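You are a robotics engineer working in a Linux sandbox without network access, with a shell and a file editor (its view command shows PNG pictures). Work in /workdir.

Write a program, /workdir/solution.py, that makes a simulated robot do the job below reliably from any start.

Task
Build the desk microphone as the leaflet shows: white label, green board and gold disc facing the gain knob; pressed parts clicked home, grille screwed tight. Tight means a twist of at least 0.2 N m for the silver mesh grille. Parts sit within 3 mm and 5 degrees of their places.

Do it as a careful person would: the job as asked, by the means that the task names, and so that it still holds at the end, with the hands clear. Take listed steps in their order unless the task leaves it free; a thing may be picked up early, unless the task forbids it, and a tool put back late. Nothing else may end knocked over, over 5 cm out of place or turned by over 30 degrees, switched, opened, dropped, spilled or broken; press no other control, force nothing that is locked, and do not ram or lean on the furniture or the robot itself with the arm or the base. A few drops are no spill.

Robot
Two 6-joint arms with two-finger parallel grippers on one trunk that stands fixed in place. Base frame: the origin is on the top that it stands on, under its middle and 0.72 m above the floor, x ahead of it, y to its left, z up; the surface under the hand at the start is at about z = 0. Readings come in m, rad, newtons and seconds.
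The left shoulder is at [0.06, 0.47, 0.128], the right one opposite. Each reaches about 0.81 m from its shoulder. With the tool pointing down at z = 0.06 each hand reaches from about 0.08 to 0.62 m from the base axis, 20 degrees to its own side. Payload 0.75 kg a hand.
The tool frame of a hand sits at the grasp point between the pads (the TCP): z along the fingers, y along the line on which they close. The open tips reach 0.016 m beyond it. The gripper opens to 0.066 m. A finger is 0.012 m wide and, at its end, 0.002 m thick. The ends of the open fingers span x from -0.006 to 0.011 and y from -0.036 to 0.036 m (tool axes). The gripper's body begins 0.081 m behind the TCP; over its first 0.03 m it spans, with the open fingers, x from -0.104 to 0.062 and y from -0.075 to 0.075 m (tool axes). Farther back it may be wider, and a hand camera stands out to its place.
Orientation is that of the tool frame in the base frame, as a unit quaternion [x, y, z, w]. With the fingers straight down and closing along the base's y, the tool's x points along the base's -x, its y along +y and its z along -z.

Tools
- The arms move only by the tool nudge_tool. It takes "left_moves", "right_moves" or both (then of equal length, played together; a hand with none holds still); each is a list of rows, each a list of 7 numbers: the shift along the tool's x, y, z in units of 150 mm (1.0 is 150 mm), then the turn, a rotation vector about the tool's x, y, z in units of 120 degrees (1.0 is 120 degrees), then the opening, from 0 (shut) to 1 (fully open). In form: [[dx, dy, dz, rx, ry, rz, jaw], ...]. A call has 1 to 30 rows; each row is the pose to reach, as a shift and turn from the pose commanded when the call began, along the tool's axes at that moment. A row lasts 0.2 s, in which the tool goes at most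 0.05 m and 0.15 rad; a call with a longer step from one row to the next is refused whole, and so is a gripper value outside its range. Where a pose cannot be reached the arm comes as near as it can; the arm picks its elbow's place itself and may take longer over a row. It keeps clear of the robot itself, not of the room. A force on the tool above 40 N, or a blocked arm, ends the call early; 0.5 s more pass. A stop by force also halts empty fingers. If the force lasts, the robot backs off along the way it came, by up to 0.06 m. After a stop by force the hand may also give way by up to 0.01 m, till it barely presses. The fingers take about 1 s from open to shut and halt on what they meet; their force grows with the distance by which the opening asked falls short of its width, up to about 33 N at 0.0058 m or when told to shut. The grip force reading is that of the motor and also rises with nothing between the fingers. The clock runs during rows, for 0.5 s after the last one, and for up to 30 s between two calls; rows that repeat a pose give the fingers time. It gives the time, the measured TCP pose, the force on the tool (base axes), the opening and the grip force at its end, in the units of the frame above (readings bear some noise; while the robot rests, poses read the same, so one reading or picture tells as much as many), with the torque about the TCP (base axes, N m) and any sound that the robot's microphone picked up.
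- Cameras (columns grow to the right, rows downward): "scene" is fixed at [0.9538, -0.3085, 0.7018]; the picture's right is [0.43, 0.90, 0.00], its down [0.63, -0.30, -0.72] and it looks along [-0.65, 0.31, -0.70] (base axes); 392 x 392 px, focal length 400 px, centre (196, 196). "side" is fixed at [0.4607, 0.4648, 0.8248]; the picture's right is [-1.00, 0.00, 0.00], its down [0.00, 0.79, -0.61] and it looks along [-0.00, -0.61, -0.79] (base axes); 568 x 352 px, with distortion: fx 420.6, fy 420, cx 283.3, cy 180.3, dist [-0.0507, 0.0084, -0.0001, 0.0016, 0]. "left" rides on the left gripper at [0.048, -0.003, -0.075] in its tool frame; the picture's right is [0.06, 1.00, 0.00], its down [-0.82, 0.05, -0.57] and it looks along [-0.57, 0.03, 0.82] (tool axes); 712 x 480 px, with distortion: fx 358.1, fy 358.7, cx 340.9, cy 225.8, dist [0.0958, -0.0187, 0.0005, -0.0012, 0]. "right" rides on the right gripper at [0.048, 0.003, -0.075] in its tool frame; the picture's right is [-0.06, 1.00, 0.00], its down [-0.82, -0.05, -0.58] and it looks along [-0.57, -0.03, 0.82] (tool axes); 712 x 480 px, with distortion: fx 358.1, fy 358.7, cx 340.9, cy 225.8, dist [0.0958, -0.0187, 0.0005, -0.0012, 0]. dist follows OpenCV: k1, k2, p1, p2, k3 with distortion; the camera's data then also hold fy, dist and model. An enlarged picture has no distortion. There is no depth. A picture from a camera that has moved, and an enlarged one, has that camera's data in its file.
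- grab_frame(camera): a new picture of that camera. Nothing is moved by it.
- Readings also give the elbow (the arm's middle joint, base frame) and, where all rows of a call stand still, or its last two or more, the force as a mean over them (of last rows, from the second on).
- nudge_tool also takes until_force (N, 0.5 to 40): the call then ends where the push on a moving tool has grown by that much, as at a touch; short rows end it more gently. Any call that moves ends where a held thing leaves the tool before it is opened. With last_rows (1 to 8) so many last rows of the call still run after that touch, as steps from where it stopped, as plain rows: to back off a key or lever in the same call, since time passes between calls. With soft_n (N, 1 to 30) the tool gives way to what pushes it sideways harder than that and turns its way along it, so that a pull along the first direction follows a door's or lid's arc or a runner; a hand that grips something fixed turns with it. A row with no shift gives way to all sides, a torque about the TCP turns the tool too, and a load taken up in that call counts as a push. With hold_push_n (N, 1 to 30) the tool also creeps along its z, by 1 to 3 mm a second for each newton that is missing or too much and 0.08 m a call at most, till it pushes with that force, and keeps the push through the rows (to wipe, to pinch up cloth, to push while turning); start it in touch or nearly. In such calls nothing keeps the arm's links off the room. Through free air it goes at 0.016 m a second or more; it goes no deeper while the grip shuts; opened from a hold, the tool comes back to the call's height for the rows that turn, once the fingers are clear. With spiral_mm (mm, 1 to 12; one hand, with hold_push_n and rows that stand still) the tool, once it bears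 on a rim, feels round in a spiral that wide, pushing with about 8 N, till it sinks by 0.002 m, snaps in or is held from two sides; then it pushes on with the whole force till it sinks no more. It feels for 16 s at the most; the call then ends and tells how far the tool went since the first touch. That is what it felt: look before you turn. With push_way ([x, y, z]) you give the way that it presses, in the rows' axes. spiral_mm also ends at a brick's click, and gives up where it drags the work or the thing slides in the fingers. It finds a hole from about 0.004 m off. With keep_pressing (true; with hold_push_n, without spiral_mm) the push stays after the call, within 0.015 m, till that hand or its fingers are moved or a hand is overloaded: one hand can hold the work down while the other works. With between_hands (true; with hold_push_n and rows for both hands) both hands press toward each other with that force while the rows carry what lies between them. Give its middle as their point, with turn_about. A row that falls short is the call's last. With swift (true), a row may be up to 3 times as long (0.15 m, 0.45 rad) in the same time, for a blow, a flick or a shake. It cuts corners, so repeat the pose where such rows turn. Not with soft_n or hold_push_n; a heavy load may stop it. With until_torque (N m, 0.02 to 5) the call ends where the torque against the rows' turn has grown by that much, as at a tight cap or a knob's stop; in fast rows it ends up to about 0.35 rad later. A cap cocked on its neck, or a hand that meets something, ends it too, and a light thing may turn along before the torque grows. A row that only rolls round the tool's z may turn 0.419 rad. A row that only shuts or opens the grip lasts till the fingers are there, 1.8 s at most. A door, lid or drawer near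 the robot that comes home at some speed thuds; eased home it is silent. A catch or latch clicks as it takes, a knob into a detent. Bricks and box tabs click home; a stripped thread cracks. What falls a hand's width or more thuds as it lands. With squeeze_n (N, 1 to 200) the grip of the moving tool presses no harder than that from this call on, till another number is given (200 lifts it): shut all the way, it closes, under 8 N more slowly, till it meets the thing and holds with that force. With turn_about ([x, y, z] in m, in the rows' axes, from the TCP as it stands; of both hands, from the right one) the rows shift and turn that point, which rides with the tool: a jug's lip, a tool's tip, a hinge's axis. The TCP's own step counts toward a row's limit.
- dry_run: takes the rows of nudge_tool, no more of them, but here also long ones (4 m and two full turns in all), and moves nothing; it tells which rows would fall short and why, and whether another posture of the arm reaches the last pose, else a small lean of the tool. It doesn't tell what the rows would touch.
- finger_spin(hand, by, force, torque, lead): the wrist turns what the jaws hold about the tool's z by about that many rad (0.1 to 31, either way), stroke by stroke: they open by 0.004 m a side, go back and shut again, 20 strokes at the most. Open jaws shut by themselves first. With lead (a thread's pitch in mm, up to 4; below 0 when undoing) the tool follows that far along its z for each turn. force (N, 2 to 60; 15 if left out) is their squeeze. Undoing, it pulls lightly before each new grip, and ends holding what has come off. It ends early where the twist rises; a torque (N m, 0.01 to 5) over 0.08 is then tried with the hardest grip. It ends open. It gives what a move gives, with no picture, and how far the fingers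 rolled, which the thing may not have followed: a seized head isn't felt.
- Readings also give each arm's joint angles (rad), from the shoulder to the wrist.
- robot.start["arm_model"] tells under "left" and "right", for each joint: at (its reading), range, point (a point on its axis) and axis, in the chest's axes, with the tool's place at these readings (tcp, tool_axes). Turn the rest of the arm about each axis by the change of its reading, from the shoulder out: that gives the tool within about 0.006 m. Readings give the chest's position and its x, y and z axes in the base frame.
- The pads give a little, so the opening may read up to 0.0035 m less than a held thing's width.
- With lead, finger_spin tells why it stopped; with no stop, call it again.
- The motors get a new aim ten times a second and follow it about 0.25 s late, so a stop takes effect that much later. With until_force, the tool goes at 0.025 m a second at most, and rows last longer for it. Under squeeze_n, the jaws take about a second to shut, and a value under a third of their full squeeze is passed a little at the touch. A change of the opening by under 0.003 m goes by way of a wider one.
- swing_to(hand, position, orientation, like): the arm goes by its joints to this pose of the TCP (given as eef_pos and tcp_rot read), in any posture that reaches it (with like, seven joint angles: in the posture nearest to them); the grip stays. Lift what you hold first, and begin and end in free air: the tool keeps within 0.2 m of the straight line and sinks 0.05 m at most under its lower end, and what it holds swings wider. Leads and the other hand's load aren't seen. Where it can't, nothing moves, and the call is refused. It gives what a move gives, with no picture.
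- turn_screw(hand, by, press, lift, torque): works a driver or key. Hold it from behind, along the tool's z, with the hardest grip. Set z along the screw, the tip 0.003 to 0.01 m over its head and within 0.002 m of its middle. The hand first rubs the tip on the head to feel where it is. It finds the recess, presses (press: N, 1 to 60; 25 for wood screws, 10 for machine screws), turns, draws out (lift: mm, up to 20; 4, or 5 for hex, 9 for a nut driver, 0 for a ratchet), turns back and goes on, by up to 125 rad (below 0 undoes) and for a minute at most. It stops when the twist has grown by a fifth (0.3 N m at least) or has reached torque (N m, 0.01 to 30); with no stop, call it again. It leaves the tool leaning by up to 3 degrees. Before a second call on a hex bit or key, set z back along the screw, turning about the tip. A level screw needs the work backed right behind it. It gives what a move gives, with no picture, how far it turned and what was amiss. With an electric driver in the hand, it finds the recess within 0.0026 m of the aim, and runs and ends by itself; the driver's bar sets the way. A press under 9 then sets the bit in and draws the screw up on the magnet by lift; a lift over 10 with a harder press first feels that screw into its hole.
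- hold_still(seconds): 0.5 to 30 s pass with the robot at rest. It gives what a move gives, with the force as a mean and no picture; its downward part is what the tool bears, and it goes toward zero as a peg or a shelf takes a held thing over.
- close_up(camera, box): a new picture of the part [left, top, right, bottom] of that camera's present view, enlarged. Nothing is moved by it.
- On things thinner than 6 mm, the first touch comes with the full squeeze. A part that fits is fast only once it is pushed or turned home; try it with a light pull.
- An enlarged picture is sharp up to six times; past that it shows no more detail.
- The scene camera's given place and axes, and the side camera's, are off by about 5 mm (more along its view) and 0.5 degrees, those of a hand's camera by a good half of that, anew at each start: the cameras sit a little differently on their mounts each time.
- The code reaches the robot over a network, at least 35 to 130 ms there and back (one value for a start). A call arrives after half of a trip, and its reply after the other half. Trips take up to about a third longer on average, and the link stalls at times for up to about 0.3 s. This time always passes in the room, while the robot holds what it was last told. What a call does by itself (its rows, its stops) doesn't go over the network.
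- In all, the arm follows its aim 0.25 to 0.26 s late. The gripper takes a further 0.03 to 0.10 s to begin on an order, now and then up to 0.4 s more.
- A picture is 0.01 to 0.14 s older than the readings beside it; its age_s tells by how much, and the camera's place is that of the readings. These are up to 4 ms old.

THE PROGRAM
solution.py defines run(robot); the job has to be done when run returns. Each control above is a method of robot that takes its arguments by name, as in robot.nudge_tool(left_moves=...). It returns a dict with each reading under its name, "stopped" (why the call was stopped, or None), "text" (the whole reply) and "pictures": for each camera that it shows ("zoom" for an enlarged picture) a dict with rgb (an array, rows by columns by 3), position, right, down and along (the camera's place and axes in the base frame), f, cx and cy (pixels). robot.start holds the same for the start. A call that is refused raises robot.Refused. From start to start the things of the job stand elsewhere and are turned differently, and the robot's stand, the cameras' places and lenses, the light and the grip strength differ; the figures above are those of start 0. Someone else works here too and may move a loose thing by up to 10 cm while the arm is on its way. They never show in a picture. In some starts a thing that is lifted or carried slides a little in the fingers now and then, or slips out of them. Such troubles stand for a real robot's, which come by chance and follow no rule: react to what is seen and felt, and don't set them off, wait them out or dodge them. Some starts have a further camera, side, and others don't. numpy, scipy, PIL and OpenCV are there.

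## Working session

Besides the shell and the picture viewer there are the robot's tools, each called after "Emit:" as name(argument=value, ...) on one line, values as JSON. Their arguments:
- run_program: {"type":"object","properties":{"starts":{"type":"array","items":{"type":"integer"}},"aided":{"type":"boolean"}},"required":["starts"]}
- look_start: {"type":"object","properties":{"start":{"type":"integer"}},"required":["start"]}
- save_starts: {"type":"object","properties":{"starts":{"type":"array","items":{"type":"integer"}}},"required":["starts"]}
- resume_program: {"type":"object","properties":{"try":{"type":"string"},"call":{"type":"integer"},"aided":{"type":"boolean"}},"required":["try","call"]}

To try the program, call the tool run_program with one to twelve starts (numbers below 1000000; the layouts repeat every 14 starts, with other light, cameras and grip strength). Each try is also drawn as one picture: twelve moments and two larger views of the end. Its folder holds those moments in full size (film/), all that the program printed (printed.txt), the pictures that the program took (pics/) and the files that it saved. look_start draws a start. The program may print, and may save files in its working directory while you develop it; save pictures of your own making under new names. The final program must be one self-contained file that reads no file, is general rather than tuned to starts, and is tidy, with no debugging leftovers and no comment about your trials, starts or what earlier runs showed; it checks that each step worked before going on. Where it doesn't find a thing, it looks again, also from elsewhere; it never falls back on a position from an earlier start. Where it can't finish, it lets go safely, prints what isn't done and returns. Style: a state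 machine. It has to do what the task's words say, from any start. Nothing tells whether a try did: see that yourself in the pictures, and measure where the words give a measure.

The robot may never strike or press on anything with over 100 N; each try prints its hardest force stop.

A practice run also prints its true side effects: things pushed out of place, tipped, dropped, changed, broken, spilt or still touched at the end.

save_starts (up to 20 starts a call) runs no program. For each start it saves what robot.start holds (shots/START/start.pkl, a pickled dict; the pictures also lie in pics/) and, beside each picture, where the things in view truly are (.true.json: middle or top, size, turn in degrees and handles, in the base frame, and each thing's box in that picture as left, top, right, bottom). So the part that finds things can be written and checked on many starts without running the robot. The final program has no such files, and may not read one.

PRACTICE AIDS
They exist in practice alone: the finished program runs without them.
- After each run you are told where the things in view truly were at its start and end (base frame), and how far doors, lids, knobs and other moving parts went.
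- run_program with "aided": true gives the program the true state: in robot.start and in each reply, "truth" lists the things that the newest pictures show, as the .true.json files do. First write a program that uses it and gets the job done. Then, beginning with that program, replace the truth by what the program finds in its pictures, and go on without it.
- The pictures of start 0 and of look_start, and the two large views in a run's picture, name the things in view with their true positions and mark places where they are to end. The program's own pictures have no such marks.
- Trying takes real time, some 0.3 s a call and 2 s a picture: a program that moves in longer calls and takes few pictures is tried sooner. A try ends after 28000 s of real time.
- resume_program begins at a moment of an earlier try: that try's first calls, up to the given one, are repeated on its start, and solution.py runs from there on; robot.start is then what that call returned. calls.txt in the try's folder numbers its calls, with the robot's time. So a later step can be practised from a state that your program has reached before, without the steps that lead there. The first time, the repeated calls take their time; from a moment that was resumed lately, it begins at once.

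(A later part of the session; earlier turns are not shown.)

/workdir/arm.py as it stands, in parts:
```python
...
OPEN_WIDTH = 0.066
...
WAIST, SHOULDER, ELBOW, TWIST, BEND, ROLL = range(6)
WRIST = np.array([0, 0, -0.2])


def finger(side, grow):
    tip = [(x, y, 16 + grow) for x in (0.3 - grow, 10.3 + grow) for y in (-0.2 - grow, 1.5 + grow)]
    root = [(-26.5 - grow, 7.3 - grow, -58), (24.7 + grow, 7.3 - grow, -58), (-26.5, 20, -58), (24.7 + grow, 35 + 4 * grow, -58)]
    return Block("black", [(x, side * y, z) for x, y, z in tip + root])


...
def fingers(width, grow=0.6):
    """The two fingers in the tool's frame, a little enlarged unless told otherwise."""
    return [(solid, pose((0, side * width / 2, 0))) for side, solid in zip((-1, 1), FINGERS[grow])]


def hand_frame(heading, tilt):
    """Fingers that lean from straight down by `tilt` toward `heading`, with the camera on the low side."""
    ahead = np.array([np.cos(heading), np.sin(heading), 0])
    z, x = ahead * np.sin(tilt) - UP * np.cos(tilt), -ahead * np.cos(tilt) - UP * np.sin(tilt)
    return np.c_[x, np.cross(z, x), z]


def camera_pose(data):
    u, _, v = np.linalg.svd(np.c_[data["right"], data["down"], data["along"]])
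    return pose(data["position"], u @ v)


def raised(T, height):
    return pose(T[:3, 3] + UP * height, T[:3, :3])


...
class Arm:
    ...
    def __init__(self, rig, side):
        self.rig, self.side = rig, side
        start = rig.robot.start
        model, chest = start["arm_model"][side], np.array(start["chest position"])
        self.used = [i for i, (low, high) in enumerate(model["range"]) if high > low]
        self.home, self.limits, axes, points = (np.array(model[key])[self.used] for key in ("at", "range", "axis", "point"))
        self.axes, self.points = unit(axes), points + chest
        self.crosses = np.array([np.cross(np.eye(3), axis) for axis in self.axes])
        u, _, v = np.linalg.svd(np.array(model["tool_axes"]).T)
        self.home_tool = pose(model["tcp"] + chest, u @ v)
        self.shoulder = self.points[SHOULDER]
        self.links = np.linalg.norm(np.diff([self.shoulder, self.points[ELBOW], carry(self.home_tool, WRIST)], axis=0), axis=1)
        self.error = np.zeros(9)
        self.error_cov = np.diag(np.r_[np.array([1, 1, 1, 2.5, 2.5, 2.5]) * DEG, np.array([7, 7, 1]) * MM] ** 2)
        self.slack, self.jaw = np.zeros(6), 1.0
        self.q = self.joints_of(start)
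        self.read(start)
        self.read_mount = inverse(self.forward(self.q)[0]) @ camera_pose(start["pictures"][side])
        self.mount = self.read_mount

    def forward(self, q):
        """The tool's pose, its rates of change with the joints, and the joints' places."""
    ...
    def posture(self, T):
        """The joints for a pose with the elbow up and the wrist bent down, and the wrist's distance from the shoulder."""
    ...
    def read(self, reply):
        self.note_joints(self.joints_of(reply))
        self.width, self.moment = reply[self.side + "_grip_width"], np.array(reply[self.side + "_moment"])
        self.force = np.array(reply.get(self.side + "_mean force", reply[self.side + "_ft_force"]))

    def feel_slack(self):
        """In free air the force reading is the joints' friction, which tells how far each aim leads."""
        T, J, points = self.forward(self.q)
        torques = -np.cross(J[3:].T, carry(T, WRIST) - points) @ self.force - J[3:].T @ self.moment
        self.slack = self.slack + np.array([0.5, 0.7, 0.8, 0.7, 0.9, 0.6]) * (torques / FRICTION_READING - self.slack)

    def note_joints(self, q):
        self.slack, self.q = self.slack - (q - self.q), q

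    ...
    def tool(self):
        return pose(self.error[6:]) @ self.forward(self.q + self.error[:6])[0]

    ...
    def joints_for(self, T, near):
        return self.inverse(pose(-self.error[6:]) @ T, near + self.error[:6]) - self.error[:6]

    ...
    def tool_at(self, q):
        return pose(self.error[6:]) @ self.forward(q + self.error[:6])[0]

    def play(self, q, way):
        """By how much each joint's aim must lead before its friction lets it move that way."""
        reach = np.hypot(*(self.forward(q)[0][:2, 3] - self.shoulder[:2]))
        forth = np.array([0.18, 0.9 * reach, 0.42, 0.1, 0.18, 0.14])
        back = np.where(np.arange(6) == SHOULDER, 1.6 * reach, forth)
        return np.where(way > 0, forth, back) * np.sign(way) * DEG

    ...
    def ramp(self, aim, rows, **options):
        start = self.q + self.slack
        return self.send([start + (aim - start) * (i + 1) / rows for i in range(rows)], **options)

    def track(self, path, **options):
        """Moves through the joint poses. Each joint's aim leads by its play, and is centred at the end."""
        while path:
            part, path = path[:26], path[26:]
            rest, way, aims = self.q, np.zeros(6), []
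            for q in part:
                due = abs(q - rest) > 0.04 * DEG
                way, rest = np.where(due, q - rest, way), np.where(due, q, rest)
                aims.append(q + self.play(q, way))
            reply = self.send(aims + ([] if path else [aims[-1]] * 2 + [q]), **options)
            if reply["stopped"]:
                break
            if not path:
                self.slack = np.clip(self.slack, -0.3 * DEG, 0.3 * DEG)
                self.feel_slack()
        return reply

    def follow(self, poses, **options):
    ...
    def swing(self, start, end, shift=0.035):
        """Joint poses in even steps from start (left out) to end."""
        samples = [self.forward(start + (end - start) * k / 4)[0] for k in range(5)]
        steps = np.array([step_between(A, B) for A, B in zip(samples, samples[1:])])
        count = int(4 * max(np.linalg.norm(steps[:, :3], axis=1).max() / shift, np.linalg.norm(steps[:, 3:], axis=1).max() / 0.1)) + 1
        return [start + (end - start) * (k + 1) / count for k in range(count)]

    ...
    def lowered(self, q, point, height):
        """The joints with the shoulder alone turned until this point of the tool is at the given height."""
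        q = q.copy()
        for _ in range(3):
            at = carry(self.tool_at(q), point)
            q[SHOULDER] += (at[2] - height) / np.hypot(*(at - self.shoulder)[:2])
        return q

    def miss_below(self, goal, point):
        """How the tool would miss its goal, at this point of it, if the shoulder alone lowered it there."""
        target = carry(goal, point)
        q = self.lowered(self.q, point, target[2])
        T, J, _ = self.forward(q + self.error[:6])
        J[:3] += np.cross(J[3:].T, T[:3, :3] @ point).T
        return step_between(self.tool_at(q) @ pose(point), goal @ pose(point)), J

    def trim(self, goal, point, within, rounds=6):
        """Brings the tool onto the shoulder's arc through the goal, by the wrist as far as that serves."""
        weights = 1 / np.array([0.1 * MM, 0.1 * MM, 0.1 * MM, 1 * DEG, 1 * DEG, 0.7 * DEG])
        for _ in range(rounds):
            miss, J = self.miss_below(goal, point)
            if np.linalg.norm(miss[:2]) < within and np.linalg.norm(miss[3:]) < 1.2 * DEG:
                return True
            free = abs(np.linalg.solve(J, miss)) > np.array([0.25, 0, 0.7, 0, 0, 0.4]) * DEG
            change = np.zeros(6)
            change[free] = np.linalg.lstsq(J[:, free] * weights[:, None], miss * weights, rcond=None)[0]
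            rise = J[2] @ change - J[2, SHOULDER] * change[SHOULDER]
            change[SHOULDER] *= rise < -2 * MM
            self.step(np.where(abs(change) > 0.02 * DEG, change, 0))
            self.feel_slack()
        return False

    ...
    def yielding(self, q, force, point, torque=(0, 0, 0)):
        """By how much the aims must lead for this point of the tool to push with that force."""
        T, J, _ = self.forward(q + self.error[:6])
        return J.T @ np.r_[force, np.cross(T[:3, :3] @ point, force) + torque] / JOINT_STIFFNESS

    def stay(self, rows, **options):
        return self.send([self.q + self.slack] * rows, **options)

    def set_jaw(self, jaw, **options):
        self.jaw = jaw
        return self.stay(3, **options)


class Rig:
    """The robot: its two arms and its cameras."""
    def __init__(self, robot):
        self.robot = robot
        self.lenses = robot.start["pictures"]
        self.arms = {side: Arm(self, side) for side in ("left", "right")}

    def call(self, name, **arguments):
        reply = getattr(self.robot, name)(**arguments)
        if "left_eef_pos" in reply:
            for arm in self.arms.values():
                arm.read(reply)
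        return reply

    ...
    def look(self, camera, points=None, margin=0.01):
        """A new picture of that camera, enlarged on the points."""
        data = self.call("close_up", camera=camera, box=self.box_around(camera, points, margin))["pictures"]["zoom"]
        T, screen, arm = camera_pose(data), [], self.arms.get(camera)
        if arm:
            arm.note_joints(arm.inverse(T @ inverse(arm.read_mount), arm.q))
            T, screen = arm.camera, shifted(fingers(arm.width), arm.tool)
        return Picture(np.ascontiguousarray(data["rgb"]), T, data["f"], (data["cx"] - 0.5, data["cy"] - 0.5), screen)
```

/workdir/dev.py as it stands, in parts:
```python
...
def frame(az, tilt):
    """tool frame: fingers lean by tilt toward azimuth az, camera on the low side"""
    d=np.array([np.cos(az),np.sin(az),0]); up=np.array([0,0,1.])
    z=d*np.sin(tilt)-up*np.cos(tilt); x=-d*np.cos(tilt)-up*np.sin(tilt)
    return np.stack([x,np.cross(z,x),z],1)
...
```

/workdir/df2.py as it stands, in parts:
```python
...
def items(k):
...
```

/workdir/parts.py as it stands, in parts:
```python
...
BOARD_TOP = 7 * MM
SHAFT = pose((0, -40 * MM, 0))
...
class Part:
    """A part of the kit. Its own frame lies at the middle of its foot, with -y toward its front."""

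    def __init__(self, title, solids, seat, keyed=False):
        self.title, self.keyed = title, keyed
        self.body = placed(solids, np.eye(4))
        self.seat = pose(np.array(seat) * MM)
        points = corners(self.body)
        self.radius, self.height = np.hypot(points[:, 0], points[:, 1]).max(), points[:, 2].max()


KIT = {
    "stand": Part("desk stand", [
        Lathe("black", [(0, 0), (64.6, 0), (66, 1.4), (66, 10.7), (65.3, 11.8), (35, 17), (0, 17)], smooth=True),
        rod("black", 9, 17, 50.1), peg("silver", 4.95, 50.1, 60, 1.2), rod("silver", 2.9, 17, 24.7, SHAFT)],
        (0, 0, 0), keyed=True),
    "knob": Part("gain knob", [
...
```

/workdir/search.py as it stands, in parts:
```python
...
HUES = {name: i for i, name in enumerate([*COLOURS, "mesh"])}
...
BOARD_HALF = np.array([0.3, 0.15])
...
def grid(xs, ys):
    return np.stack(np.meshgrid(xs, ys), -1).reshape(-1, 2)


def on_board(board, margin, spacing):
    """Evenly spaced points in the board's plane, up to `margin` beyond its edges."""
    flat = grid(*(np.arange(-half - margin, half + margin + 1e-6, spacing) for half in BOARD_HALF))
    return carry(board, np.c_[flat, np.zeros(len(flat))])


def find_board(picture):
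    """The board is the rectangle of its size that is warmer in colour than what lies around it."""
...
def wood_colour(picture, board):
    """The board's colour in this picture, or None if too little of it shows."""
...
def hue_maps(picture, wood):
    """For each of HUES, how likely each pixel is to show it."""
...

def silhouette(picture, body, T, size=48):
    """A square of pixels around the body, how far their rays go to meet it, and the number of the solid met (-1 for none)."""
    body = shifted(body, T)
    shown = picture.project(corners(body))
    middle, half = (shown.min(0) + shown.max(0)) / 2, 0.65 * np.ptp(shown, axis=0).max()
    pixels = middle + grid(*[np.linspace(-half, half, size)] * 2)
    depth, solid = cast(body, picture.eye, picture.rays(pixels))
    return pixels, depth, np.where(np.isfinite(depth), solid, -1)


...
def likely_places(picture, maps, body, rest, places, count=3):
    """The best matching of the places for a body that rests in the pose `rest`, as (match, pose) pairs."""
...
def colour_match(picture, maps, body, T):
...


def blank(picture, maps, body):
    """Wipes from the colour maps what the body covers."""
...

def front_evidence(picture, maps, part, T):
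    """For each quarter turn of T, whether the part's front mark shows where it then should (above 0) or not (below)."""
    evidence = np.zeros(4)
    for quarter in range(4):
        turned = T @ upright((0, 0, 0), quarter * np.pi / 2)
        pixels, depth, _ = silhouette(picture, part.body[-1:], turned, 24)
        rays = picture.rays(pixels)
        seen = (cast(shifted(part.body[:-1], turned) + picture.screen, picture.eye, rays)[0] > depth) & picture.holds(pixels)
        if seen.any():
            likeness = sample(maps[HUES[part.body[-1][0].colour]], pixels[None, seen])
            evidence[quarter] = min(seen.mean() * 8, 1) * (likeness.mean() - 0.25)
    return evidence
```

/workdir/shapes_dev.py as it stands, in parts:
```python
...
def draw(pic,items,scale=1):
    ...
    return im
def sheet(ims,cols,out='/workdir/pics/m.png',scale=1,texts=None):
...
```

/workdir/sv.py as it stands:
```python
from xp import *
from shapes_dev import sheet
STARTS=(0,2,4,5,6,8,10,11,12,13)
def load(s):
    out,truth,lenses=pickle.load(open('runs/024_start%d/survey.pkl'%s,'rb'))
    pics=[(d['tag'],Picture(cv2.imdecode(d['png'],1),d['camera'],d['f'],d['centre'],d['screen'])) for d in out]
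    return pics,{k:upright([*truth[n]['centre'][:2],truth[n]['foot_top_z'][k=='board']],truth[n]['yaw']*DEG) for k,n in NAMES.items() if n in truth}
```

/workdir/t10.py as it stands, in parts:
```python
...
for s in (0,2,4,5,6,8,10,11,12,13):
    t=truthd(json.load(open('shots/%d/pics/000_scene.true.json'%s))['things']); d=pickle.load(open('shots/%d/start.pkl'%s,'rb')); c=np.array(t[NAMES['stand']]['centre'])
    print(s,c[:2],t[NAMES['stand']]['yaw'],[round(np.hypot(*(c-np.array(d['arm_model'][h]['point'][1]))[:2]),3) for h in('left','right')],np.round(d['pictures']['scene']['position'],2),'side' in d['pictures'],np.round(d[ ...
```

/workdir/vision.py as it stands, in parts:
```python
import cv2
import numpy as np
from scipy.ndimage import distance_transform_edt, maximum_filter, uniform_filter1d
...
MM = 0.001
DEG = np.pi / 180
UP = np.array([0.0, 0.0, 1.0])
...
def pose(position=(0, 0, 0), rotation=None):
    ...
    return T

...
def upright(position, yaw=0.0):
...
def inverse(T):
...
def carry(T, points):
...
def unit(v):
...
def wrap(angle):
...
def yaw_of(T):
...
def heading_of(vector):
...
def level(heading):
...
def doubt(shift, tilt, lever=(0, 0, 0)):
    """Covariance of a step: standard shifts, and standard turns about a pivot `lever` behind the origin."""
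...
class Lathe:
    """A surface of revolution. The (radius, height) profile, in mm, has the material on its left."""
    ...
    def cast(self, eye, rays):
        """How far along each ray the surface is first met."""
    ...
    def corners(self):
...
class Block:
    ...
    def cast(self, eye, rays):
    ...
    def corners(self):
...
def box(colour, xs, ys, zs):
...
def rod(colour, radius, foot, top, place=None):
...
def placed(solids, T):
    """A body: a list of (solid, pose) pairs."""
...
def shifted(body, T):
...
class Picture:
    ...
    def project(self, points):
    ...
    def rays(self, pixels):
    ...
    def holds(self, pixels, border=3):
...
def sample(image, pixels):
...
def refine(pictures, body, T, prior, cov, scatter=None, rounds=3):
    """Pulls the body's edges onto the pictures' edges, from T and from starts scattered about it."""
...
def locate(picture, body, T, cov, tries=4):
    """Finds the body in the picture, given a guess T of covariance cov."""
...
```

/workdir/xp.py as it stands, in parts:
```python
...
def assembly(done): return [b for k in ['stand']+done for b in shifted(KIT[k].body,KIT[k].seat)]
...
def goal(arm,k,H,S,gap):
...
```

```bash
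cd /workdir && cat runs/024_start*/printed.txt | sort | uniq -c; python3 - <<'EOF'
s=open('arm.py').read()
s=s.replace('''def finger(side, grow):
    tip = [(x, y, 16 + grow) for x in (0.3 - grow, 10.3 + grow) for y in (-0.2 - grow, 1.5 + grow)]
    root = [(-26.5 - grow, 7.3 - grow, -58), (24.7 + grow, 7.3 - grow, -58), (-26.5, 20, -58), (24.7 + grow, 35 + 4 * grow, -58)]
''','''def finger(side, grow):
    tip = [(x, y, 16 + grow) for x in (0.3 - grow, 10.3 + grow) for y in (-0.2 - grow, 1.5 + grow)]
    root = [(-26.5 - grow, 7.3 - grow, -58), (-26.5, 20, -58), (24.7 + grow, 7.3 - grow, -58), (24.7 + grow, 35 + 4 * grow, -58)]
''')
s=s.replace('''def hand_frame(heading, tilt):''','''def hand_points(width):
    """Points on the outside of the hand, in the tool's frame."""
    ends = [corners([piece]) for piece in fingers(width, 0)]
    along = [end[:4] + share * (end[4:] - end[:4]) for end in ends for share in np.linspace(0, 1, 6)]
    body = [(x, y, z) for x in np.linspace(-104, 62, 7) for y in np.linspace(-75, 75, 6) for z in (-81, -111)]
    camera = [(66, y, -62) for y in (-22, 0, 22)]
    wrist = [(x, y, z) for x in (-40, 40) for y in (-40, 40) for z in (-155, -200)]
    return np.concatenate([*along, np.array(body + camera + wrist) * MM])


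def hand_frame(heading, tilt):''')
s=s.replace('''WRIST = np.array([0, 0, -0.2])
''','''WRIST = np.array([0, 0, -0.2])
PAD = np.array([5.3, 0, 12]) * MM
FIRST_ERROR = np.diag(np.r_[np.array([1, 1, 1, 2.5, 2.5, 2.5]) * DEG, np.array([7, 7, 1]) * MM] ** 2)
''')
s=s.replace('''        self.error = np.zeros(9)
        self.error_cov = np.diag(np.r_[np.array([1, 1, 1, 2.5, 2.5, 2.5]) * DEG, np.array([7, 7, 1]) * MM] ** 2)
''','''        self.error, self.error_cov, self.oriented = np.zeros(9), FIRST_ERROR, False
''')
s=s.replace('''    def play(self, q, way):''','''    def skeleton(self, q):
        """The places of the shoulder, the elbow, the wrist and the TCP."""
        T, _, points = self.forward(q + self.error[:6])
        return np.array([self.shoulder, points[ELBOW], carry(T, WRIST), T[:3, 3]]) + self.error[6:]

    def body(self):
        """Generous solids around the arm and its hand."""
        body, joints = placed([box("black", (-110, 80), (-85, 85), (-200, -50))], self.tool), self.skeleton(self.q)
        for a, b in zip(joints, joints[1:]):
            z = unit(b - a)
            x = unit(np.cross(z, np.eye(3)[abs(z).argmin()]))
            body.append((rod("black", 65, -40, np.linalg.norm(b - a) / MM + 20), pose(a, np.c_[x, np.cross(z, x), z])))
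        return body

    def calibrate(self):
        """Finds how the camera sits on the hand, from its view of the empty fingers."""
        tips = [(x, y, z) for x in (0, 0.01) for y in (-0.045, 0.045) for z in (0.016, -0.01)]
        picture = self.rig.look(self.side, carry(self.tool, tips), 0.005)
        picture.screen = []
        fit = locate(picture, fingers(self.width, 0), self.tool, doubt(3 * MM, 0.3 * DEG, self.tool[:3, 3] - picture.eye))
        if fit.support > 0.35:
            self.mount = inverse(fit.T) @ picture.camera
        return fit.support > 0.35

    def play(self, q, way):''')
s=s.replace('''    def miss_below(self, goal, point):''','''    def above(self, goal, point, height):
        """The pose from which the shoulder alone lowers that point of the tool by `height` into the goal."""
        return self.tool_at(self.lowered(self.joints_for(goal, self.q), point, carry(goal, point)[2] + height))

    def miss_below(self, goal, point):''')
s=s.replace('''    def trim(self, goal, point, within, rounds=6):''','''    def aimed(self, goal, point, within):
        miss = self.miss_below(goal, point)[0]
        return np.linalg.norm(miss[:2]) < within and np.linalg.norm(miss[3:]) < 1.2 * DEG + within / 0.05

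    def trim(self, goal, point, within, rounds=6):''')
s=s.replace('''            miss, J = self.miss_below(goal, point)
            if np.linalg.norm(miss[:2]) < within and np.linalg.norm(miss[3:]) < 1.2 * DEG:
                return True
''','''            if self.aimed(goal, point, within):
                break
            miss, J = self.miss_below(goal, point)
''')
s=s.replace('''            self.feel_slack()
        return False
''','''            self.feel_slack()
''')
s=s.replace('''1.2 * DEG + within / 0.05''','''0.8 * DEG + within / 0.05''')
s=s.replace('''    def stay(self, rows, **options):''','''    def push(self, force, point, rows=5):
        """Presses straight down with that point of the tool."""
        return self.ramp(self.q + self.yielding(self.q, -UP * force, point), rows)

    def stay(self, rows, **options):''')
s=s.replace('''    def set_jaw(self, jaw, **options):
        self.jaw = jaw
        return self.stay(3, **options)
''','''    def set_jaw(self, width):
        self.jaw = min(width / OPEN_WIDTH, 1.0)
        return self.stay(3)
''')
s=s.replace('''        self.lenses = robot.start["pictures"]
''','''        self.lenses, self.clicks = robot.start["pictures"], 0
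''')
s=s.replace('''        if "left_eef_pos" in reply:''','''        self.clicks += bool(re.search(r"heard:.*(snap|click)", reply["text"]))
        if "left_eef_pos" in reply:''')
s=s.replace('''        T, screen, arm = camera_pose(data), [], self.arms.get(camera)
        if arm:
            arm.note_joints(arm.inverse(T @ inverse(arm.read_mount), arm.q))
            T, screen = arm.camera, shifted(fingers(arm.width), arm.tool)
''','''        T, arm = camera_pose(data), self.arms.get(camera)
        if arm:
            arm.note_joints(arm.inverse(T @ inverse(arm.read_mount), arm.q))
            T, screen = arm.camera, shifted(fingers(arm.width), arm.tool)
        else:
            screen = [piece for arm in self.arms.values() for piece in arm.body()]
''')
open('arm.py','w').write(s)
s=open('vision.py').read()
s=s.replace('import cv2\n','import re\nfrom typing import NamedTuple\n\nimport cv2\n',1)
open('vision.py','w').write(s)
EOF
python3 -c "
from arm import *
print(hand_points(.066).shape)"
```

```text
     10 left 0.0 0.0
      9 right -0.0 0.0
      1 right -14.999999999999998 0.007853981633974482
(143, 3)
```

```bash
cd /workdir && python3 - <<'EOF'
s=open('search.py').read()
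a=s.index('def front_evidence')
s=s[:a]+'''def front_evidence(picture, maps, part, T):
    """Whether the part's front mark shows where it should (above 0), or is missing there (below 0)."""
    pixels, depth, _ = silhouette(picture, part.body[-1:], T, 24)
    seen = (cast(shifted(part.body[:-1], T) + picture.screen, picture.eye, picture.rays(pixels))[0] > depth) & picture.holds(pixels)
    if not seen.any():
        return 0.0
    likeness = sample(maps[HUES[part.body[-1][0].colour]], pixels[None, seen])
    return min(seen.mean() * 8, 1) * (likeness.mean() - 0.25)


def facing(picture, maps, part, T, trust):
    """The turn of the part that the picture bears out best; that of T has a head start of `trust`."""
    cov, options = doubt(0.5 * MM, [0.3 * DEG, 0.3 * DEG, 4 * DEG]), []
    for step in range(24):
        turned = T @ upright((0, 0, 0), step * 15 * DEG)
        fit = refine([picture], part.body, turned, turned, cov, cov, 1)
        evidence = front_evidence(picture, maps, part, fit.T)
        options.append((fit.support + max(2 * evidence, 0.3 * evidence) + 0.15 * (step % 6 == 0) + trust * (step == 0), step, fit.T))
    facing.options = options
    return max(options)[2]
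'''
open('search.py','w').write(s)
EOF
cat > t15.py <<'EOF'
from sv import *
import time
for s in STARTS:
    pics,T=load(s); wide=pics[0][1]; B=find_board(wide)
    wood=wood_colour(wide,B); views=[(p,hue_maps(p,wood)) for t,p in pics if t=='tile']; row=[]; t0=time.time()
    for k,P in KIT.items():
        if not P.keyed: continue
        p,m=min(views,key=lambda v:np.linalg.norm(v[0].project(T[k][:3,3]+UP*P.height/2)-196)); f=locate(p,P.body,T[k],doubt([8*MM,8*MM,.1*MM],[.001,.001,.03]))
        facing(p,m,P,f.T,0); o=facing.options; rest=max(o[2:-1]); near=max(o[1],o[-1])
        row.append('%s %+.2f(%d) %+.2f y%.0f'%(k[:3],o[0][0]-rest[0],rest[1],o[0][0]-near[0],wrap(yaw_of(o[0][2])-yaw_of(T[k]))/DEG))
    print(s,'%.1f'%(time.time()-t0),' | '.join(row))
EOF
python3 t15.py
```

```text
0 2.1 sta -0.30(2) -0.02 y0 | mou +0.16(6) +0.20 y-0 | cha -0.01(18) +0.21 y0 | cap +0.82(12) +0.25 y1
2 2.1 sta +0.31(2) +0.72 y-0 | mou +0.26(18) +0.25 y-1 | cha +0.29(2) +0.21 y-0 | cap +1.10(2) +0.31 y0
4 1.9 sta -0.16(2) +0.95 y1 | mou +0.01(12) +0.18 y-0 | cha -0.00(12) +0.17 y0 | cap +0.00(12) +0.36 y0
5 1.9 sta +0.08(2) +0.98 y0 | mou +0.12(18) +0.23 y1 | cha +0.09(12) +0.22 y-1 | cap +0.51(12) +0.23 y1
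6 1.9 sta +0.07(2) +0.81 y-1 | mou +0.19(12) +0.21 y-0 | cha +0.11(6) +0.16 y-3 | cap +0.95(12) +0.28 y-1
8 1.9 sta -0.22(2) +1.03 y0 | mou +0.02(18) +0.19 y-0 | cha -0.02(12) +0.17 y1 | cap -0.00(12) +0.28 y0
10 2.0 sta +0.32(2) +0.85 y1 | mou +0.18(18) +0.21 y-0 | cha +0.30(6) +0.20 y-1 | cap +0.82(12) +0.30 y-0
11 2.1 sta -0.40(2) +0.72 y-1 | mou +0.02(6) +0.18 y-0 | cha -0.00(12) +0.17 y-0 | cap +0.03(12) +0.32 y0
12 1.9 sta -0.16(2) +1.16 y0 | mou -0.02(6) +0.16 y-0 | cha -0.01(6) +0.18 y1 | cap -0.03(12) +0.25 y-0
13 2.1 sta -0.05(2) +0.51 y0 | mou +0.31(12) +0.32 y-0 | cha +0.34(2) +0.13 y-1 | cap +0.99(22) +0.24 y3
```

```bash
cd /workdir && python3 - <<'EOF'
s=open('search.py').read()
s=s.replace('''    likeness = sample(maps[HUES[part.body[-1][0].colour]], pixels[None, seen])
    return min(seen.mean() * 8, 1) * (likeness.mean() - 0.25)
''','''    likeness = sample(maps[HUES[part.body[-1][0].colour]], pixels[None])[0]
    return min(seen.mean() * 8, 1) * (likeness[seen].mean() - 1.3 * likeness[np.isinf(depth)].mean() - 0.1)
''')
open('search.py','w').write(s)
EOF
python3 t15.py
```

```text
0 2.1 sta +0.21(2) +0.44 y0 | mou +0.18(6) +0.20 y-0 | cha -0.02(18) +0.20 y0 | cap +0.99(12) +0.26 y1
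2 1.9 sta +0.65(18) +0.95 y-0 | mou +0.29(18) +0.25 y-1 | cha +0.32(2) +0.21 y-0 | cap +1.34(2) +0.32 y0
4 1.7 sta +0.37(2) +1.09 y1 | mou +0.02(12) +0.18 y-0 | cha -0.01(12) +0.17 y0 | cap +0.00(12) +0.36 y0
5 1.7 sta +0.76(2) +1.17 y0 | mou +0.13(18) +0.24 y1 | cha +0.10(12) +0.22 y-1 | cap +0.68(12) +0.24 y1
6 1.7 sta +0.43(2) +1.00 y-1 | mou +0.20(12) +0.22 y-0 | cha +0.08(6) +0.16 y-3 | cap +1.07(12) +0.28 y-1
8 1.7 sta +0.45(2) +1.13 y0 | mou +0.02(18) +0.19 y-0 | cha -0.02(12) +0.17 y1 | cap -0.00(12) +0.28 y0
10 1.7 sta +0.80(2) +1.06 y1 | mou +0.19(18) +0.22 y-0 | cha +0.30(6) +0.21 y-1 | cap +1.00(12) +0.31 y-0
11 1.7 sta -0.03(2) +0.88 y-1 | mou +0.03(6) +0.18 y-0 | cha -0.00(12) +0.17 y-0 | cap +0.05(12) +0.33 y0
12 1.7 sta +0.42(2) +1.15 y0 | mou -0.02(6) +0.16 y-0 | cha -0.01(6) +0.18 y1 | cap -0.03(12) +0.25 y-0
13 1.7 sta +0.31(2) +0.72 y0 | mou +0.36(12) +0.33 y-0 | cha +0.35(2) +0.17 y-1 | cap +1.05(22) +0.25 y3
```

```bash
cd /workdir && cat > t16.py <<'EOF'
from sv import *
ims=[]
for s in (11,0,13,4):
    pics,T=load(s); wide=pics[0][1]; B=find_board(wide); k='stand'; P=KIT[k]
    wood=wood_colour(wide,B); views=[(p,hue_maps(p,wood)) for t,p in pics if t=='tile']
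    p,m=min(views,key=lambda v:np.linalg.norm(v[0].project(T[k][:3,3]+UP*P.height/2)-196)); f=locate(p,P.body,T[k],doubt([8*MM,8*MM,.1*MM],[.001,.001,.03]))
    facing(p,m,P,f.T,0); o=facing.options; c=(p.project(carry(o[0][2],(0,-.035,.02)))*3).astype(int)
    for im in (draw(p,[(P.body,o[0][2],(0,255,0)),(P.body[-1:],o[2][2],(255,0,0))],3),cv2.resize(np.dstack([m[2]]*3)*255,None,fx=3,fy=3).astype(np.uint8)):
        ims.append(np.pad(im,((120,120),(120,120),(0,0)))[c[1]:c[1]+240,c[0]:c[0]+240])
sheet(ims,4)
EOF
python3 t16.py
```

```text
(no output)
```

View /workdir/pics/m.png

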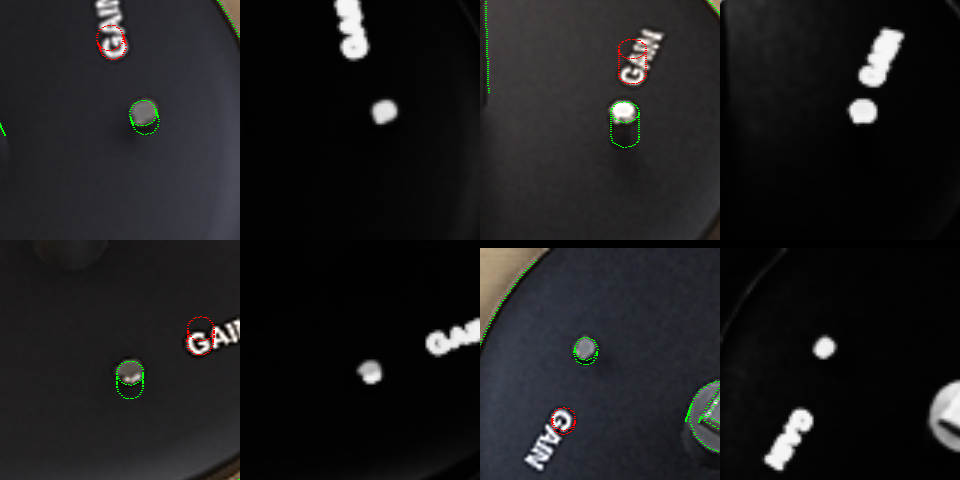

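```bash
cd /workdir && python3 - <<'EOF'
s=open('parts.py').read()
s=s.replace('''rod("silver", 2.9, 17, 24.7, SHAFT)],
        (0, 0, 0), keyed=True),''','''rod("black", 2.9, 17, 24.6, SHAFT),
        Lathe("silver", [(2.9, 24.7), (0, 24.7)], SHAFT)], (0, 0, 0), keyed=True),''')
s=s.replace('''    """A part of the kit. Its own frame lies at the middle of its foot, with -y toward its front."""''','''    """A part of the kit, with its frame at the middle of its foot. A keyed part's last solid marks its front, toward -y."""''')
open('parts.py','w').write(s)
s=open('search.py').read()
s=s.replace('def silhouette(picture, body, T, size=48):','def silhouette(picture, body, T, size=48, span=1.3):').replace('0.65 * np.ptp(shown, axis=0).max()','span / 2 * np.ptp(shown, axis=0).max()')
a=s.index('def front_evidence')
s=s[:a]+'''def front_evidence(picture, maps, body, T):
    """Whether the body's front mark shows where it should (above 0), or is missing there (below 0)."""
    pixels, depth, _ = silhouette(picture, body[-1:], T, 30, 2.2)
    seen = (cast(shifted(body[:-1], T) + picture.screen, picture.eye, picture.rays(pixels))[0] > depth) & picture.holds(pixels)
    if not seen.any():
        return 0.0
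    likeness = sample(maps[HUES[body[-1][0].colour]], pixels[None])[0]
    inner, outer = likeness[seen].mean(), likeness[np.isinf(depth)].mean()
    return min(seen.mean() * 20, 1) * (inner * max(1 - 3 * outer, 0) - 0.15)


def facing(picture, maps, body, T, trust):
    """The turn of the body that the picture bears out best; that of T has a head start of `trust`."""
    cov, options = doubt(0.5 * MM, [0.3 * DEG, 0.3 * DEG, 4 * DEG]), []
    for step in range(24):
        turned = T @ upright((0, 0, 0), step * 15 * DEG)
        fit = refine([picture], body, turned, turned, cov, cov, 1)
        evidence = front_evidence(picture, maps, body, fit.T)
        options.append((fit.support + max(2 * evidence, 0.3 * evidence) + 0.2 * (step % 6 == 0) + trust * (step == 0), step, fit.T))
    facing.options = options
    return max(options)[2]
'''
open('search.py','w').write(s)
EOF
sed -i 's/facing(p,m,P,/facing(p,m,P.body,/' t15.py; python3 t15.py
cat > bench.py <<'EOF'
from arm import *


# ---------------------------------------------------------------- the bench

class Handling(NamedTuple):
    """How a part is held and put in, in mm and degrees."""
    height: float  # of the pads above its foot
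    width: float  # between the pads
    tilts: tuple  # of the hand, so that its camera sees the part's foot
    gates: tuple  # heights above its seat at which its foot has to pass a rim
    clicks: bool = False
    rest: float = 0  # height above its seat at which its thread begins
    spacing: float = 10  # between the headings from which it can be gripped

    @property
    def opening(self):
        return min((self.width + 22) * MM, OPEN_WIDTH)


STEPS = {
    "knob": Handling(7.5, 17.6, (20, 30), (6.7,), clicks=True),
    "mount": Handling(21, 58, (20, 30), (10,), clicks=True),
    "chassis": Handling(83, 40, (12, 18), (9.5,), clicks=True),
    "tube": Handling(15, 46, (32, 40), (68, 5)),
    "ring": Handling(7.5, 48, (22, 30), (18,)),
    "capsule": Handling(25, 10.4, (15, 25, 35), (8,), clicks=True, spacing=180),
    "grille": Handling(15, 47, (32, 40), (48, 7.7), rest=3.3),
    "foam": Handling(15, 58, (32, 40), (46.5,)),
}
FULL_REACH = 0.597
VIEW_BACK = 0.09


class Setback(Exception):
    """A step has not worked."""


def spun(T, angle):
    return T @ upright((0, 0, 0), angle)


def backed(T, distance):
    return T @ pose((0, 0, -distance))


def grip_pose(height, tilt, heading=0.0):
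    """The tool's pose, in a part's frame, with the pads on its axis at that height."""
    R = hand_frame(heading, tilt)
    return pose(UP * height - R @ PAD, R)


def overlook(goal, gate):
    """Where a part waits, above and short of its goal, while the camera takes in the assembly."""
    return pose(goal[:3, 3] + UP * (gate + 0.025) - 0.03 * level(heading_of(-goal[:3, 0])), goal[:3, :3])


class Room:
    """The free room. Things count as upright cylinders, save those around `axis`, and the leaflet as a wedge beside the board."""

    def __init__(self, bench, axis=None):
        self.board = bench.board
        posts = [(0, 0, 0.06, 9), (0, 0, 9, 0.29 if bench.board is None else BOARD_TOP)]
        for name, T in bench.places.items():
            for piece in shifted(bench.body(name), T):
                points = corners([piece])
                middle = (points.min(0) + points.max(0))[:2] / 2
                posts.append((*middle, np.linalg.norm(points[:, :2] - middle, axis=1).max(), points[:, 2].max()))
        self.posts = np.array([post for post in posts if axis is None or np.hypot(*(axis[:2] - post[:2])) > post[2]])

    def clearance(self, points):
        beside = np.hypot(points[:, :1] - self.posts[:, 0], points[:, 1:2] - self.posts[:, 1]) - self.posts[:, 2]
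        return np.maximum(beside, points[:, 2:] - self.posts[:, 3]).min()

    def leaflet_clearance(self, points):
        if self.board is None:
            return np.inf
        x, y, z = abs(carry(inverse(self.board), points)).T
        return np.max([x - 0.34, y - 0.39, z - 0.26, 0.88 * (0.16 - y) + 0.47 * z], axis=0).min()

    def strain(self, arm, poses, points):
        """How awkward the worst of these poses is for the arm; infinite if it can't take one."""
        worst = 0.0
        for T in poses:
            q, reach = arm.posture(T)
            if reach > FULL_REACH or q[BEND] < 15 * DEG or abs(q[TWIST]) > 125 * DEG or (abs(q - arm.limits.mean(1)) > np.ptp(arm.limits, axis=1) / 2 - 0.1).any():
                return np.inf
            shoulder, elbow, wrist, _ = arm.skeleton(q)
            hand = carry(T, points)
            links = np.r_[np.linspace(shoulder, elbow, 12) + UP * 0.01, np.linspace(elbow, wrist, 12) - UP * 0.04]
            room = self.clearance(hand)
            if room < 2 * MM:
                return np.inf
            excess = np.array([(reach - 0.53) / 0.03, abs(q[TWIST]) / (70 * DEG), (40 * DEG - q[BEND]) / (10 * DEG),
                               (0.025 - room) / 0.007, (0.015 - self.leaflet_clearance(np.r_[hand, links])) / 0.012])
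            worst = max(worst, (np.maximum(excess, 0) ** 2).sum())
        return worst


class Bench:
    """What is known of the things on the table, how to find them, and how the arms get about among them."""

    def __init__(self, rig):
        self.rig, self.board, self.woods = rig, None, {}
        self.places, self.seats, self.front = {}, {"stand": np.eye(4)}, None

    def body(self, name):
        """A thing's solids. The stand counts with all that is built on it, the knob last to mark its front."""
        if name != "stand":
            return KIT[name].body
        built = list(self.seats)
        return [piece for each in built[2:] + built[:2] for piece in shifted(KIT[each].body, self.seats[each])]

    def floor(self, points):
        """The height of the board or the table under each point."""
        return np.where((abs(carry(inverse(self.board), points))[..., :2] < BOARD_HALF).all(-1), BOARD_TOP, 0)

    def settle(self, name, T):
        """Notes that a thing stands upright at T."""
        self.places[name] = upright([*T[:2, 3], self.floor(T[:3, 3])], yaw_of(T))
        if name == "stand":
            self.front = yaw_of(T)

    def travel(self, arm, T, load=()):
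        """Swings the arm to the pose, lifted by its shoulder as far as the things on the table need."""
        room, points = Room(self), np.array([*hand_points(max(arm.width, arm.jaw * OPEN_WIDTH)), *load])
        start, end = arm.q, arm.posture(T)[0]

        def merit(lift):
            hand = np.concatenate([carry(arm.tool_at(q + lift), points) for q in np.linspace(start, end, 30)])
            return min(room.clearance(hand), room.leaflet_clearance(hand) + 0.02, 0.05) + 0.005 * lift[SHOULDER]

        lift = max((-np.eye(6)[SHOULDER] * angle * DEG for angle in range(0, 41, 4)), key=merit)
        stations = [start, start + lift, end + lift, end] if lift.any() else [start, end]
        if arm.track([q for a, b in zip(stations, stations[1:]) for q in arm.swing(a, b)])["stopped"]:
            raise Setback(f"the {arm.side} arm was stopped on its way")

    def park(self, arm, load=(), heading=0.0, tilt=25 * DEG):
        T = pose(arm.shoulder * (1, 1, 0) + 0.3 * level(heading) + 0.36 * UP, hand_frame(heading, tilt))
        if np.linalg.norm(arm.tool[:3, 3] - T[:3, 3]) > 0.05:
            self.travel(arm, T, load)

    def pick_strain(self, room, arm, name, grip):
        poses = [backed(self.places[name] @ grip, back) for back in (0, VIEW_BACK / 2, VIEW_BACK)]
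        return room.strain(arm, poses + [raised(poses[0], 0.04)], hand_points(STEPS[name].opening))

    def put_strain(self, room, arm, name, goal):
        poses = [goal, backed(goal, VIEW_BACK), overlook(goal, STEPS[name].gates[0] * MM)]
        return room.strain(arm, poses, hand_points(STEPS[name].opening))

    def plan_grip(self, name, busy):
        """The arm and the grip (the tool's pose in the part's frame) that serve best both to pick the part and to put it in."""
        step, seat, options = STEPS[name], self.places["stand"] @ KIT[name].seat, []
        here, there = Room(self, self.places[name][:3, 3]), Room(self, seat[:3, 3])
        for arm in self.rig.arms.values():
            for tilt in step.tilts:
                grips = [grip_pose(step.height * MM, tilt * DEG, heading * DEG) for heading in np.arange(0, 360, step.spacing)]
                puts = np.array([self.put_strain(there, arm, name, seat @ grip) for grip in grips])
                picks = np.array([self.pick_strain(here, arm, name, grip) for grip in grips])
                total = picks + (puts if KIT[name].keyed else puts.min()) + 0.5 * (arm is not busy)
                options.append((total.min(), arm, grips[total.argmin()]))
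        strain, arm, grip = min(options, key=lambda option: option[0])
        if np.isinf(strain):
            raise Setback(f"no arm has room to take the {KIT[name].title} to its seat")
        return arm, grip

    def plan_goal(self, arm, name, held):
        """The tool's pose that brings the held part into its seat."""
        seat = self.places["stand"] @ KIT[name].seat
        room, goals = Room(self, seat[:3, 3]), [spun(seat, angle * DEG) @ inverse(held) for angle in range(0, 360, 360 if KIT[name].keyed else 10)]
        strains = [self.put_strain(room, arm, name, goal) for goal in goals]
        return goals[np.argmin(strains)] if np.isfinite(min(strains)) else None

    def view(self, camera, points=None, margin=0.01):
        picture = self.rig.look(camera, points, margin)
        return picture, hue_maps(picture, self.woods[camera])

    def take_stock(self, camera):
        """Finds the board if it isn't known yet, and its colour in this camera. Gives a wide picture, or None if that fails."""
        picture = self.rig.look(camera)
        if self.board is None:
            self.board = find_board(picture)
        wood = None if self.board is None else wood_colour(picture, self.board)
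        if wood is not None:
            self.woods[camera] = wood
        return picture if camera in self.woods else None

    def scan(self, camera, wide, margin):
        """Enlarged pictures of the board and a margin around it, with the known things wiped from their colour maps."""
        middles = grid(*(np.linspace(0.085 - half - margin, half + margin - 0.085, int((half + margin) / 0.09) + 1) for half in BOARD_HALF))
        middles = carry(self.board, np.c_[middles, np.zeros(len(middles))])
        tile = np.array([(x, y, z) for x in (-0.085, 0.085) for y in (-0.085, 0.085) for z in (0, 0.08)]) @ self.board[:3, :3].T
        views = [self.view(camera, middle + tile, 0.02) for middle in middles[wide.holds(wide.project(middles), -30)]]
        for name, T in self.places.items():
            for view in views:
                blank(*view, shifted(self.body(name), T))
        return views

    def identify(self, name, camera, views, margin):
        """Looks closely at the likeliest places of a thing, and notes the one that bears it out."""
        part, body, best = KIT[name], self.body(name), (0.19, None, None)
        places = on_board(self.board, margin, np.clip(min(part.radius, part.height) / 5, 2 * MM, 5 * MM))
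        places[:, 2] = self.floor(places)
        rest = upright((0, 0, 0), yaw_of(self.board) if self.front is None else self.front)
        guesses, tried = sorted((guess for view in views for guess in likely_places(*view, body, rest, places)), key=lambda guess: -guess[0]), []
        for match, T in guesses:
            if len(tried) == 6 or (best[1] is not None and match < 0.7 * guesses[0][0]):
                break
            if all(np.linalg.norm(T[:3, 3] - other) > 0.015 for other in tried):
                tried.append(T[:3, 3])
                view = self.view(camera, corners(shifted(body, T)), 0.015)
                fit = locate(view[0], body, T, doubt([4 * MM, 4 * MM, 0.2 * MM], [0.1 * DEG, 0.1 * DEG, 2 * DEG]))
                best = max(best, (fit.support * colour_match(*view, body, fit.T), fit.T, view), key=lambda option: option[0])
        _, T, view = best
        if T is not None:
            self.settle(name, facing(*view, body, T, 0 if self.front is None else 0.2) if part.keyed else T)
            for view in views:
                blank(*view, shifted(body, T))

    def outlooks(self, free_arms):
        """The cameras to search with: the fixed ones, then those of the hands from above the table."""
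        yield from (camera for camera in ("scene", "side") if camera in self.rig.lenses)
        for arm in free_arms:
            for heading in (25, 60):
                self.park(arm, heading=-np.sign(arm.shoulder[1]) * heading * DEG, tilt=10 * DEG)
                yield arm.side
            self.park(arm)

    def find(self, names, free_arms):
        """Searches for those things, the bulkiest first, on the board and around it."""
        names = sorted(names, key=lambda name: -KIT[name].radius ** 2 * KIT[name].height)
        for camera in self.outlooks(free_arms):
            wide = self.take_stock(camera)
            for margin in (0.03, 0.15) if wide else ():
                views = self.scan(camera, wide, margin)
                for name in names:
                    if name not in self.places:
                        self.identify(name, camera, views, margin)
                if all(name in self.places for name in names):
                    return
EOF
cat > t17.py <<'EOF'
from sv import *
from bench import *
import time
class R: pass
for s in STARTS:
    r=R(); r.start=pickle.load(open('shots/%d/start.pkl'%s,'rb')); rig=Rig(r); b=Bench(rig); pics,T=load(s); b.board=T.pop('board'); b.places=T; busy=None; row=[]; t0=time.time()
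    for k in STEPS:
        try: arm,grip=b.plan_grip(k,busy)
        except Setback as e: row.append(k+' FAIL'); continue
        G=T[k]@grip; p=b.pick_strain(Room(b,T[k][:3,3]),arm,k,grip); del b.places[k]; goal=b.plan_goal(arm,k,inverse(grip)); u=b.put_strain(Room(b,(T['stand']@KIT[k].seat)[:3,3]),arm,k,goal)
        q0,r0=arm.posture(G); q1,r1=arm.posture(goal); busy=arm; b.seats[k]=KIT[k].seat
        row.append('%-4s %s t%2.0f %4.1f(%.2f %4.0f %3.0f) %4.1f(%.2f %4.0f %3.0f)'%(k[:4],arm.side[0],np.degrees(np.arccos(-G[2,2])),p,r0,*np.degrees(q0[3:5]),u,r1,*np.degrees(q1[3:5])))
    print(s,'%.0f s'%(time.time()-t0)); 
    if s in(0,8,6,13):
        for i in range(0,8,2): print('   ',' | '.join(row[i:i+2]))
    else: print('   ',' '.join(x[:12]+x[12:15] for x in row))
EOF
python3 t17.py
```

```text
0 2.0 sta +1.11(6) +1.02 y1 | mou +0.04(6) +0.23 y-0 | cha -0.11(18) +0.28 y0 | cap +0.71(12) +0.29 y1
2 1.8 sta +0.95(18) +1.33 y0 | mou +0.23(18) +0.31 y-1 | cha +0.33(2) +0.34 y-0 | cap +1.18(12) +0.39 y0
4 1.7 sta +0.83(2) +1.31 y1 | mou +0.02(12) +0.21 y-0 | cha -0.01(12) +0.22 y0 | cap +0.00(12) +0.41 y0
5 1.8 sta +0.99(2) +1.26 y0 | mou +0.08(18) +0.24 y1 | cha +0.06(12) +0.21 y-1 | cap +0.59(12) +0.30 y1
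6 1.8 sta +1.34(18) +1.56 y-1 | mou +0.14(12) +0.25 y-0 | cha -0.00(6) +0.22 y-3 | cap +0.95(12) +0.31 y-1
8 1.7 sta +0.93(2) +1.29 y1 | mou +0.03(18) +0.24 y-0 | cha -0.02(12) +0.22 y1 | cap -0.00(12) +0.33 y0
10 1.8 sta +1.21(18) +1.44 y1 | mou +0.13(18) +0.23 y-0 | cha +0.29(6) +0.25 y-1 | cap +0.91(12) +0.34 y-0
11 1.8 sta +0.96(6) +1.25 y-1 | mou +0.04(6) +0.22 y-0 | cha -0.00(12) +0.22 y-0 | cap +0.03(12) +0.36 y0
12 1.8 sta +1.00(18) +1.20 y0 | mou -0.02(6) +0.21 y-0 | cha -0.01(6) +0.23 y1 | cap -0.03(12) +0.30 y-0
13 1.9 sta +0.97(12) +1.19 y0 | mou +0.26(12) +0.33 y-0 | cha +0.36(2) +0.20 y-1 | cap +1.00(22) +0.31 y3
0 2 s
    knob r t20  2.0(0.52   -2  48)  3.6(0.48   -4  45) | moun r t20  0.0(0.43   -7  38)  0.0(0.46  -13  52)
    chas r t18  0.0(0.47    4  54)  0.0(0.50   -6  66) | tube r t32  0.5(0.50   19  36)  0.1(0.43  -18  39)
    ring l t30  0.2(0.49   29  75)  1.2(0.56    2  60) | capsule FAIL
    gril l t40  1.1(0.33  -66  35)  0.1(0.53    3  45) | foam l t40  0.1(0.46   25  89)  0.2(0.54    3  47)
2 2 s
    knob r t20  1.9 moun r t20  0.0 chas r t18  0.0 tube r t32  0.6 ring l t30  0.2 capsule FAIL gril l t40  1.3 foam l t40  0.1
4 2 s
    knob r t20  2.0 moun r t20  0.0 chas r t18  0.0 tube r t32  0.6 ring l t30  0.2 capsule FAIL gril l t40  1.8 foam l t40  0.1
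5 2 s
    knob r t20  1.6 moun r t20  0.0 chas r t18  0.0 tube r t32  0.2 ring l t30  0.2 caps l t25  4.8 gril l t40  0.8 foam l t40  0.1
6 2 s
    knob r t20  0.0(0.45    4  78)  0.1(0.50   21  63) | moun l t20  0.0(0.51    4  48)  0.0(0.49   11  53)
    chas r t18  0.0(0.32   -9  46)  0.2(0.52    0  68) | tube r t32  0.0(0.39   -8  82)  0.0(0.45   11  39)
    ring r t30  1.1(0.55   17  47)  0.0(0.48    0  48) | capsule FAIL
    gril l t32  0.2(0.50   33  74)  0.0(0.48    2  48) | foam l t32  0.2(0.50   27  39)  0.0(0.48    2  50)
8 2 s
    knob r t20  2.0(0.52   -2  48)  3.6(0.49   -4  46) | moun r t20  0.0(0.43   -8  39)  0.0(0.47  -14  53)
    chas r t18  0.0(0.47    4  54)  0.0(0.50   -7  67) | tube r t32  0.4(0.51   25  40)  0.1(0.43  -19  40)
    ring l t30  0.2(0.50   28  78)  1.2(0.56   -3  61) | capsule FAIL
    gril l t40  1.2(0.34  -62  40)  0.1(0.53   -5  45) | foam l t40  0.1(0.47   24  91)  0.3(0.54   -5  47)
10 2 s
    knob r t20  0.0 moun l t20  0.0 chas r t18  0.0 tube r t32  0.0 ring r t30  1.6 capsule FAIL gril l t32  0.2 foam l t32  0.4
11 2 s
    knob r t20  1.4 moun r t20  0.0 chas r t18  0.0 tube r t32  0.5 ring l t30  0.2 capsule FAIL gril l t40  1.2 foam l t40  0.1
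12 2 s
    knob r t20  1.0 moun r t20  0.0 chas r t18  0.0 tube r t32  0.3 ring l t30  0.2 capsule FAIL gril l t40  0.8 foam l t40  0.1
13 2 s
    knob r t20  0.0(0.43    6  76)  0.1(0.50   22  67) | moun r t30  0.4(0.36   39  51)  0.2(0.50   32  71)
    chas r t18  0.0(0.29   -2  44)  0.0(0.50    5  66) | tube r t32  0.0(0.37   -9  79)  0.1(0.44  -18  39)
    ring r t30  0.3(0.54   20  45)  0.0(0.46    3  47) | capsule FAIL
    gril l t32  0.2(0.47   35  68)  0.0(0.48   -4  49) | foam l t32  0.3(0.48  -29  38)  0.0(0.48   -4  50)
```

```bash
cd /workdir && cat > t18.py <<'EOF'
from sv import *
from bench import *
class R: pass
for s in (0,4,6,13):
    r=R(); r.start=pickle.load(open('shots/%d/start.pkl'%s,'rb')); rig=Rig(r); b=Bench(rig); pics,T=load(s); b.board=T.pop('board'); b.places=T
    for k in list(STEPS)[:5]: del b.places[k]; b.seats[k]=KIT[k].seat
    k='capsule'; room=Room(b,T[k][:3,3]); seat=T['stand']@KIT[k].seat
    for arm in rig.arms.values():
      for h in (0,90,180,270):
        row=[]
        for tilt in (15,25,35):
            g=grip_pose(.025,tilt*DEG,h*DEG); G=T[k]@g; P=hand_points(.032 if h%180==0 else .052)
            row.append('t%d room %3.0f %3.0f reach %.2f %.2f'%(tilt,room.clearance(carry(G,P))/MM,room.clearance(carry(backed(G,.09),P))/MM,arm.posture(backed(G,.09))[1],max(arm.posture(x)[1] for x in(overlook(seat@g,.008),backed(seat@g,.09)))))
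        if min(float(x[-4:]) for x in row)<.61: print(s,arm.side[0],'%3d'%h,' | '.join(row))
EOF
python3 t18.py
```

```text
0 l 180 t15 room  25  51 reach 0.47 0.66 | t25 room  10  45 reach 0.43 0.61 | t35 room  -5  36 reach 0.38 0.56
0 r   0 t15 room  30  16 reach 0.53 0.61 | t25 room  13  -4 reach 0.51 0.60 | t35 room  -0 -19 reach 0.50 0.60
0 r 270 t15 room  27  51 reach 0.49 0.55 | t25 room  30  42 reach 0.44 0.51 | t35 room  30  35 reach 0.40 0.46
4 l 180 t15 room  25  51 reach 0.49 0.67 | t25 room  10  45 reach 0.44 0.62 | t35 room  -5  36 reach 0.40 0.57
4 r   0 t15 room  30  16 reach 0.53 0.61 | t25 room  13  -4 reach 0.51 0.61 | t35 room  -0 -20 reach 0.50 0.60
4 r 270 t15 room  27  51 reach 0.48 0.56 | t25 room  30  51 reach 0.43 0.51 | t35 room  30  54 reach 0.39 0.46
6 l 180 t15 room  25  51 reach 0.52 0.62 | t25 room  10  45 reach 0.52 0.61 | t35 room  -5  36 reach 0.53 0.59
6 l 270 t15 room  27  51 reach 0.45 0.58 | t25 room  30  51 reach 0.40 0.53 | t35 room  30  57 reach 0.35 0.48
6 r   0 t15 room  30  16 reach 0.63 0.58 | t25 room  13  -4 reach 0.58 0.53 | t35 room  -0 -20 reach 0.53 0.49
6 r  90 t15 room  27  49 reach 0.68 0.62 | t25 room  28  50 reach 0.66 0.60 | t35 room  12  46 reach 0.65 0.59
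13 l 180 t15 room  25  51 reach 0.50 0.62 | t25 room  10  45 reach 0.50 0.60 | t35 room  -5  36 reach 0.50 0.58
13 l 270 t15 room  28  51 reach 0.44 0.59 | t25 room  30  51 reach 0.39 0.54 | t35 room  30  57 reach 0.34 0.49
13 r   0 t15 room  30  16 reach 0.61 0.56 | t25 room  13  -4 reach 0.56 0.52 | t35 room  -0 -19 reach 0.51 0.47
13 r  90 t15 room  27  49 reach 0.66 0.60 | t25 room  28  50 reach 0.65 0.59 | t35 room  12  46 reach 0.64 0.58
```

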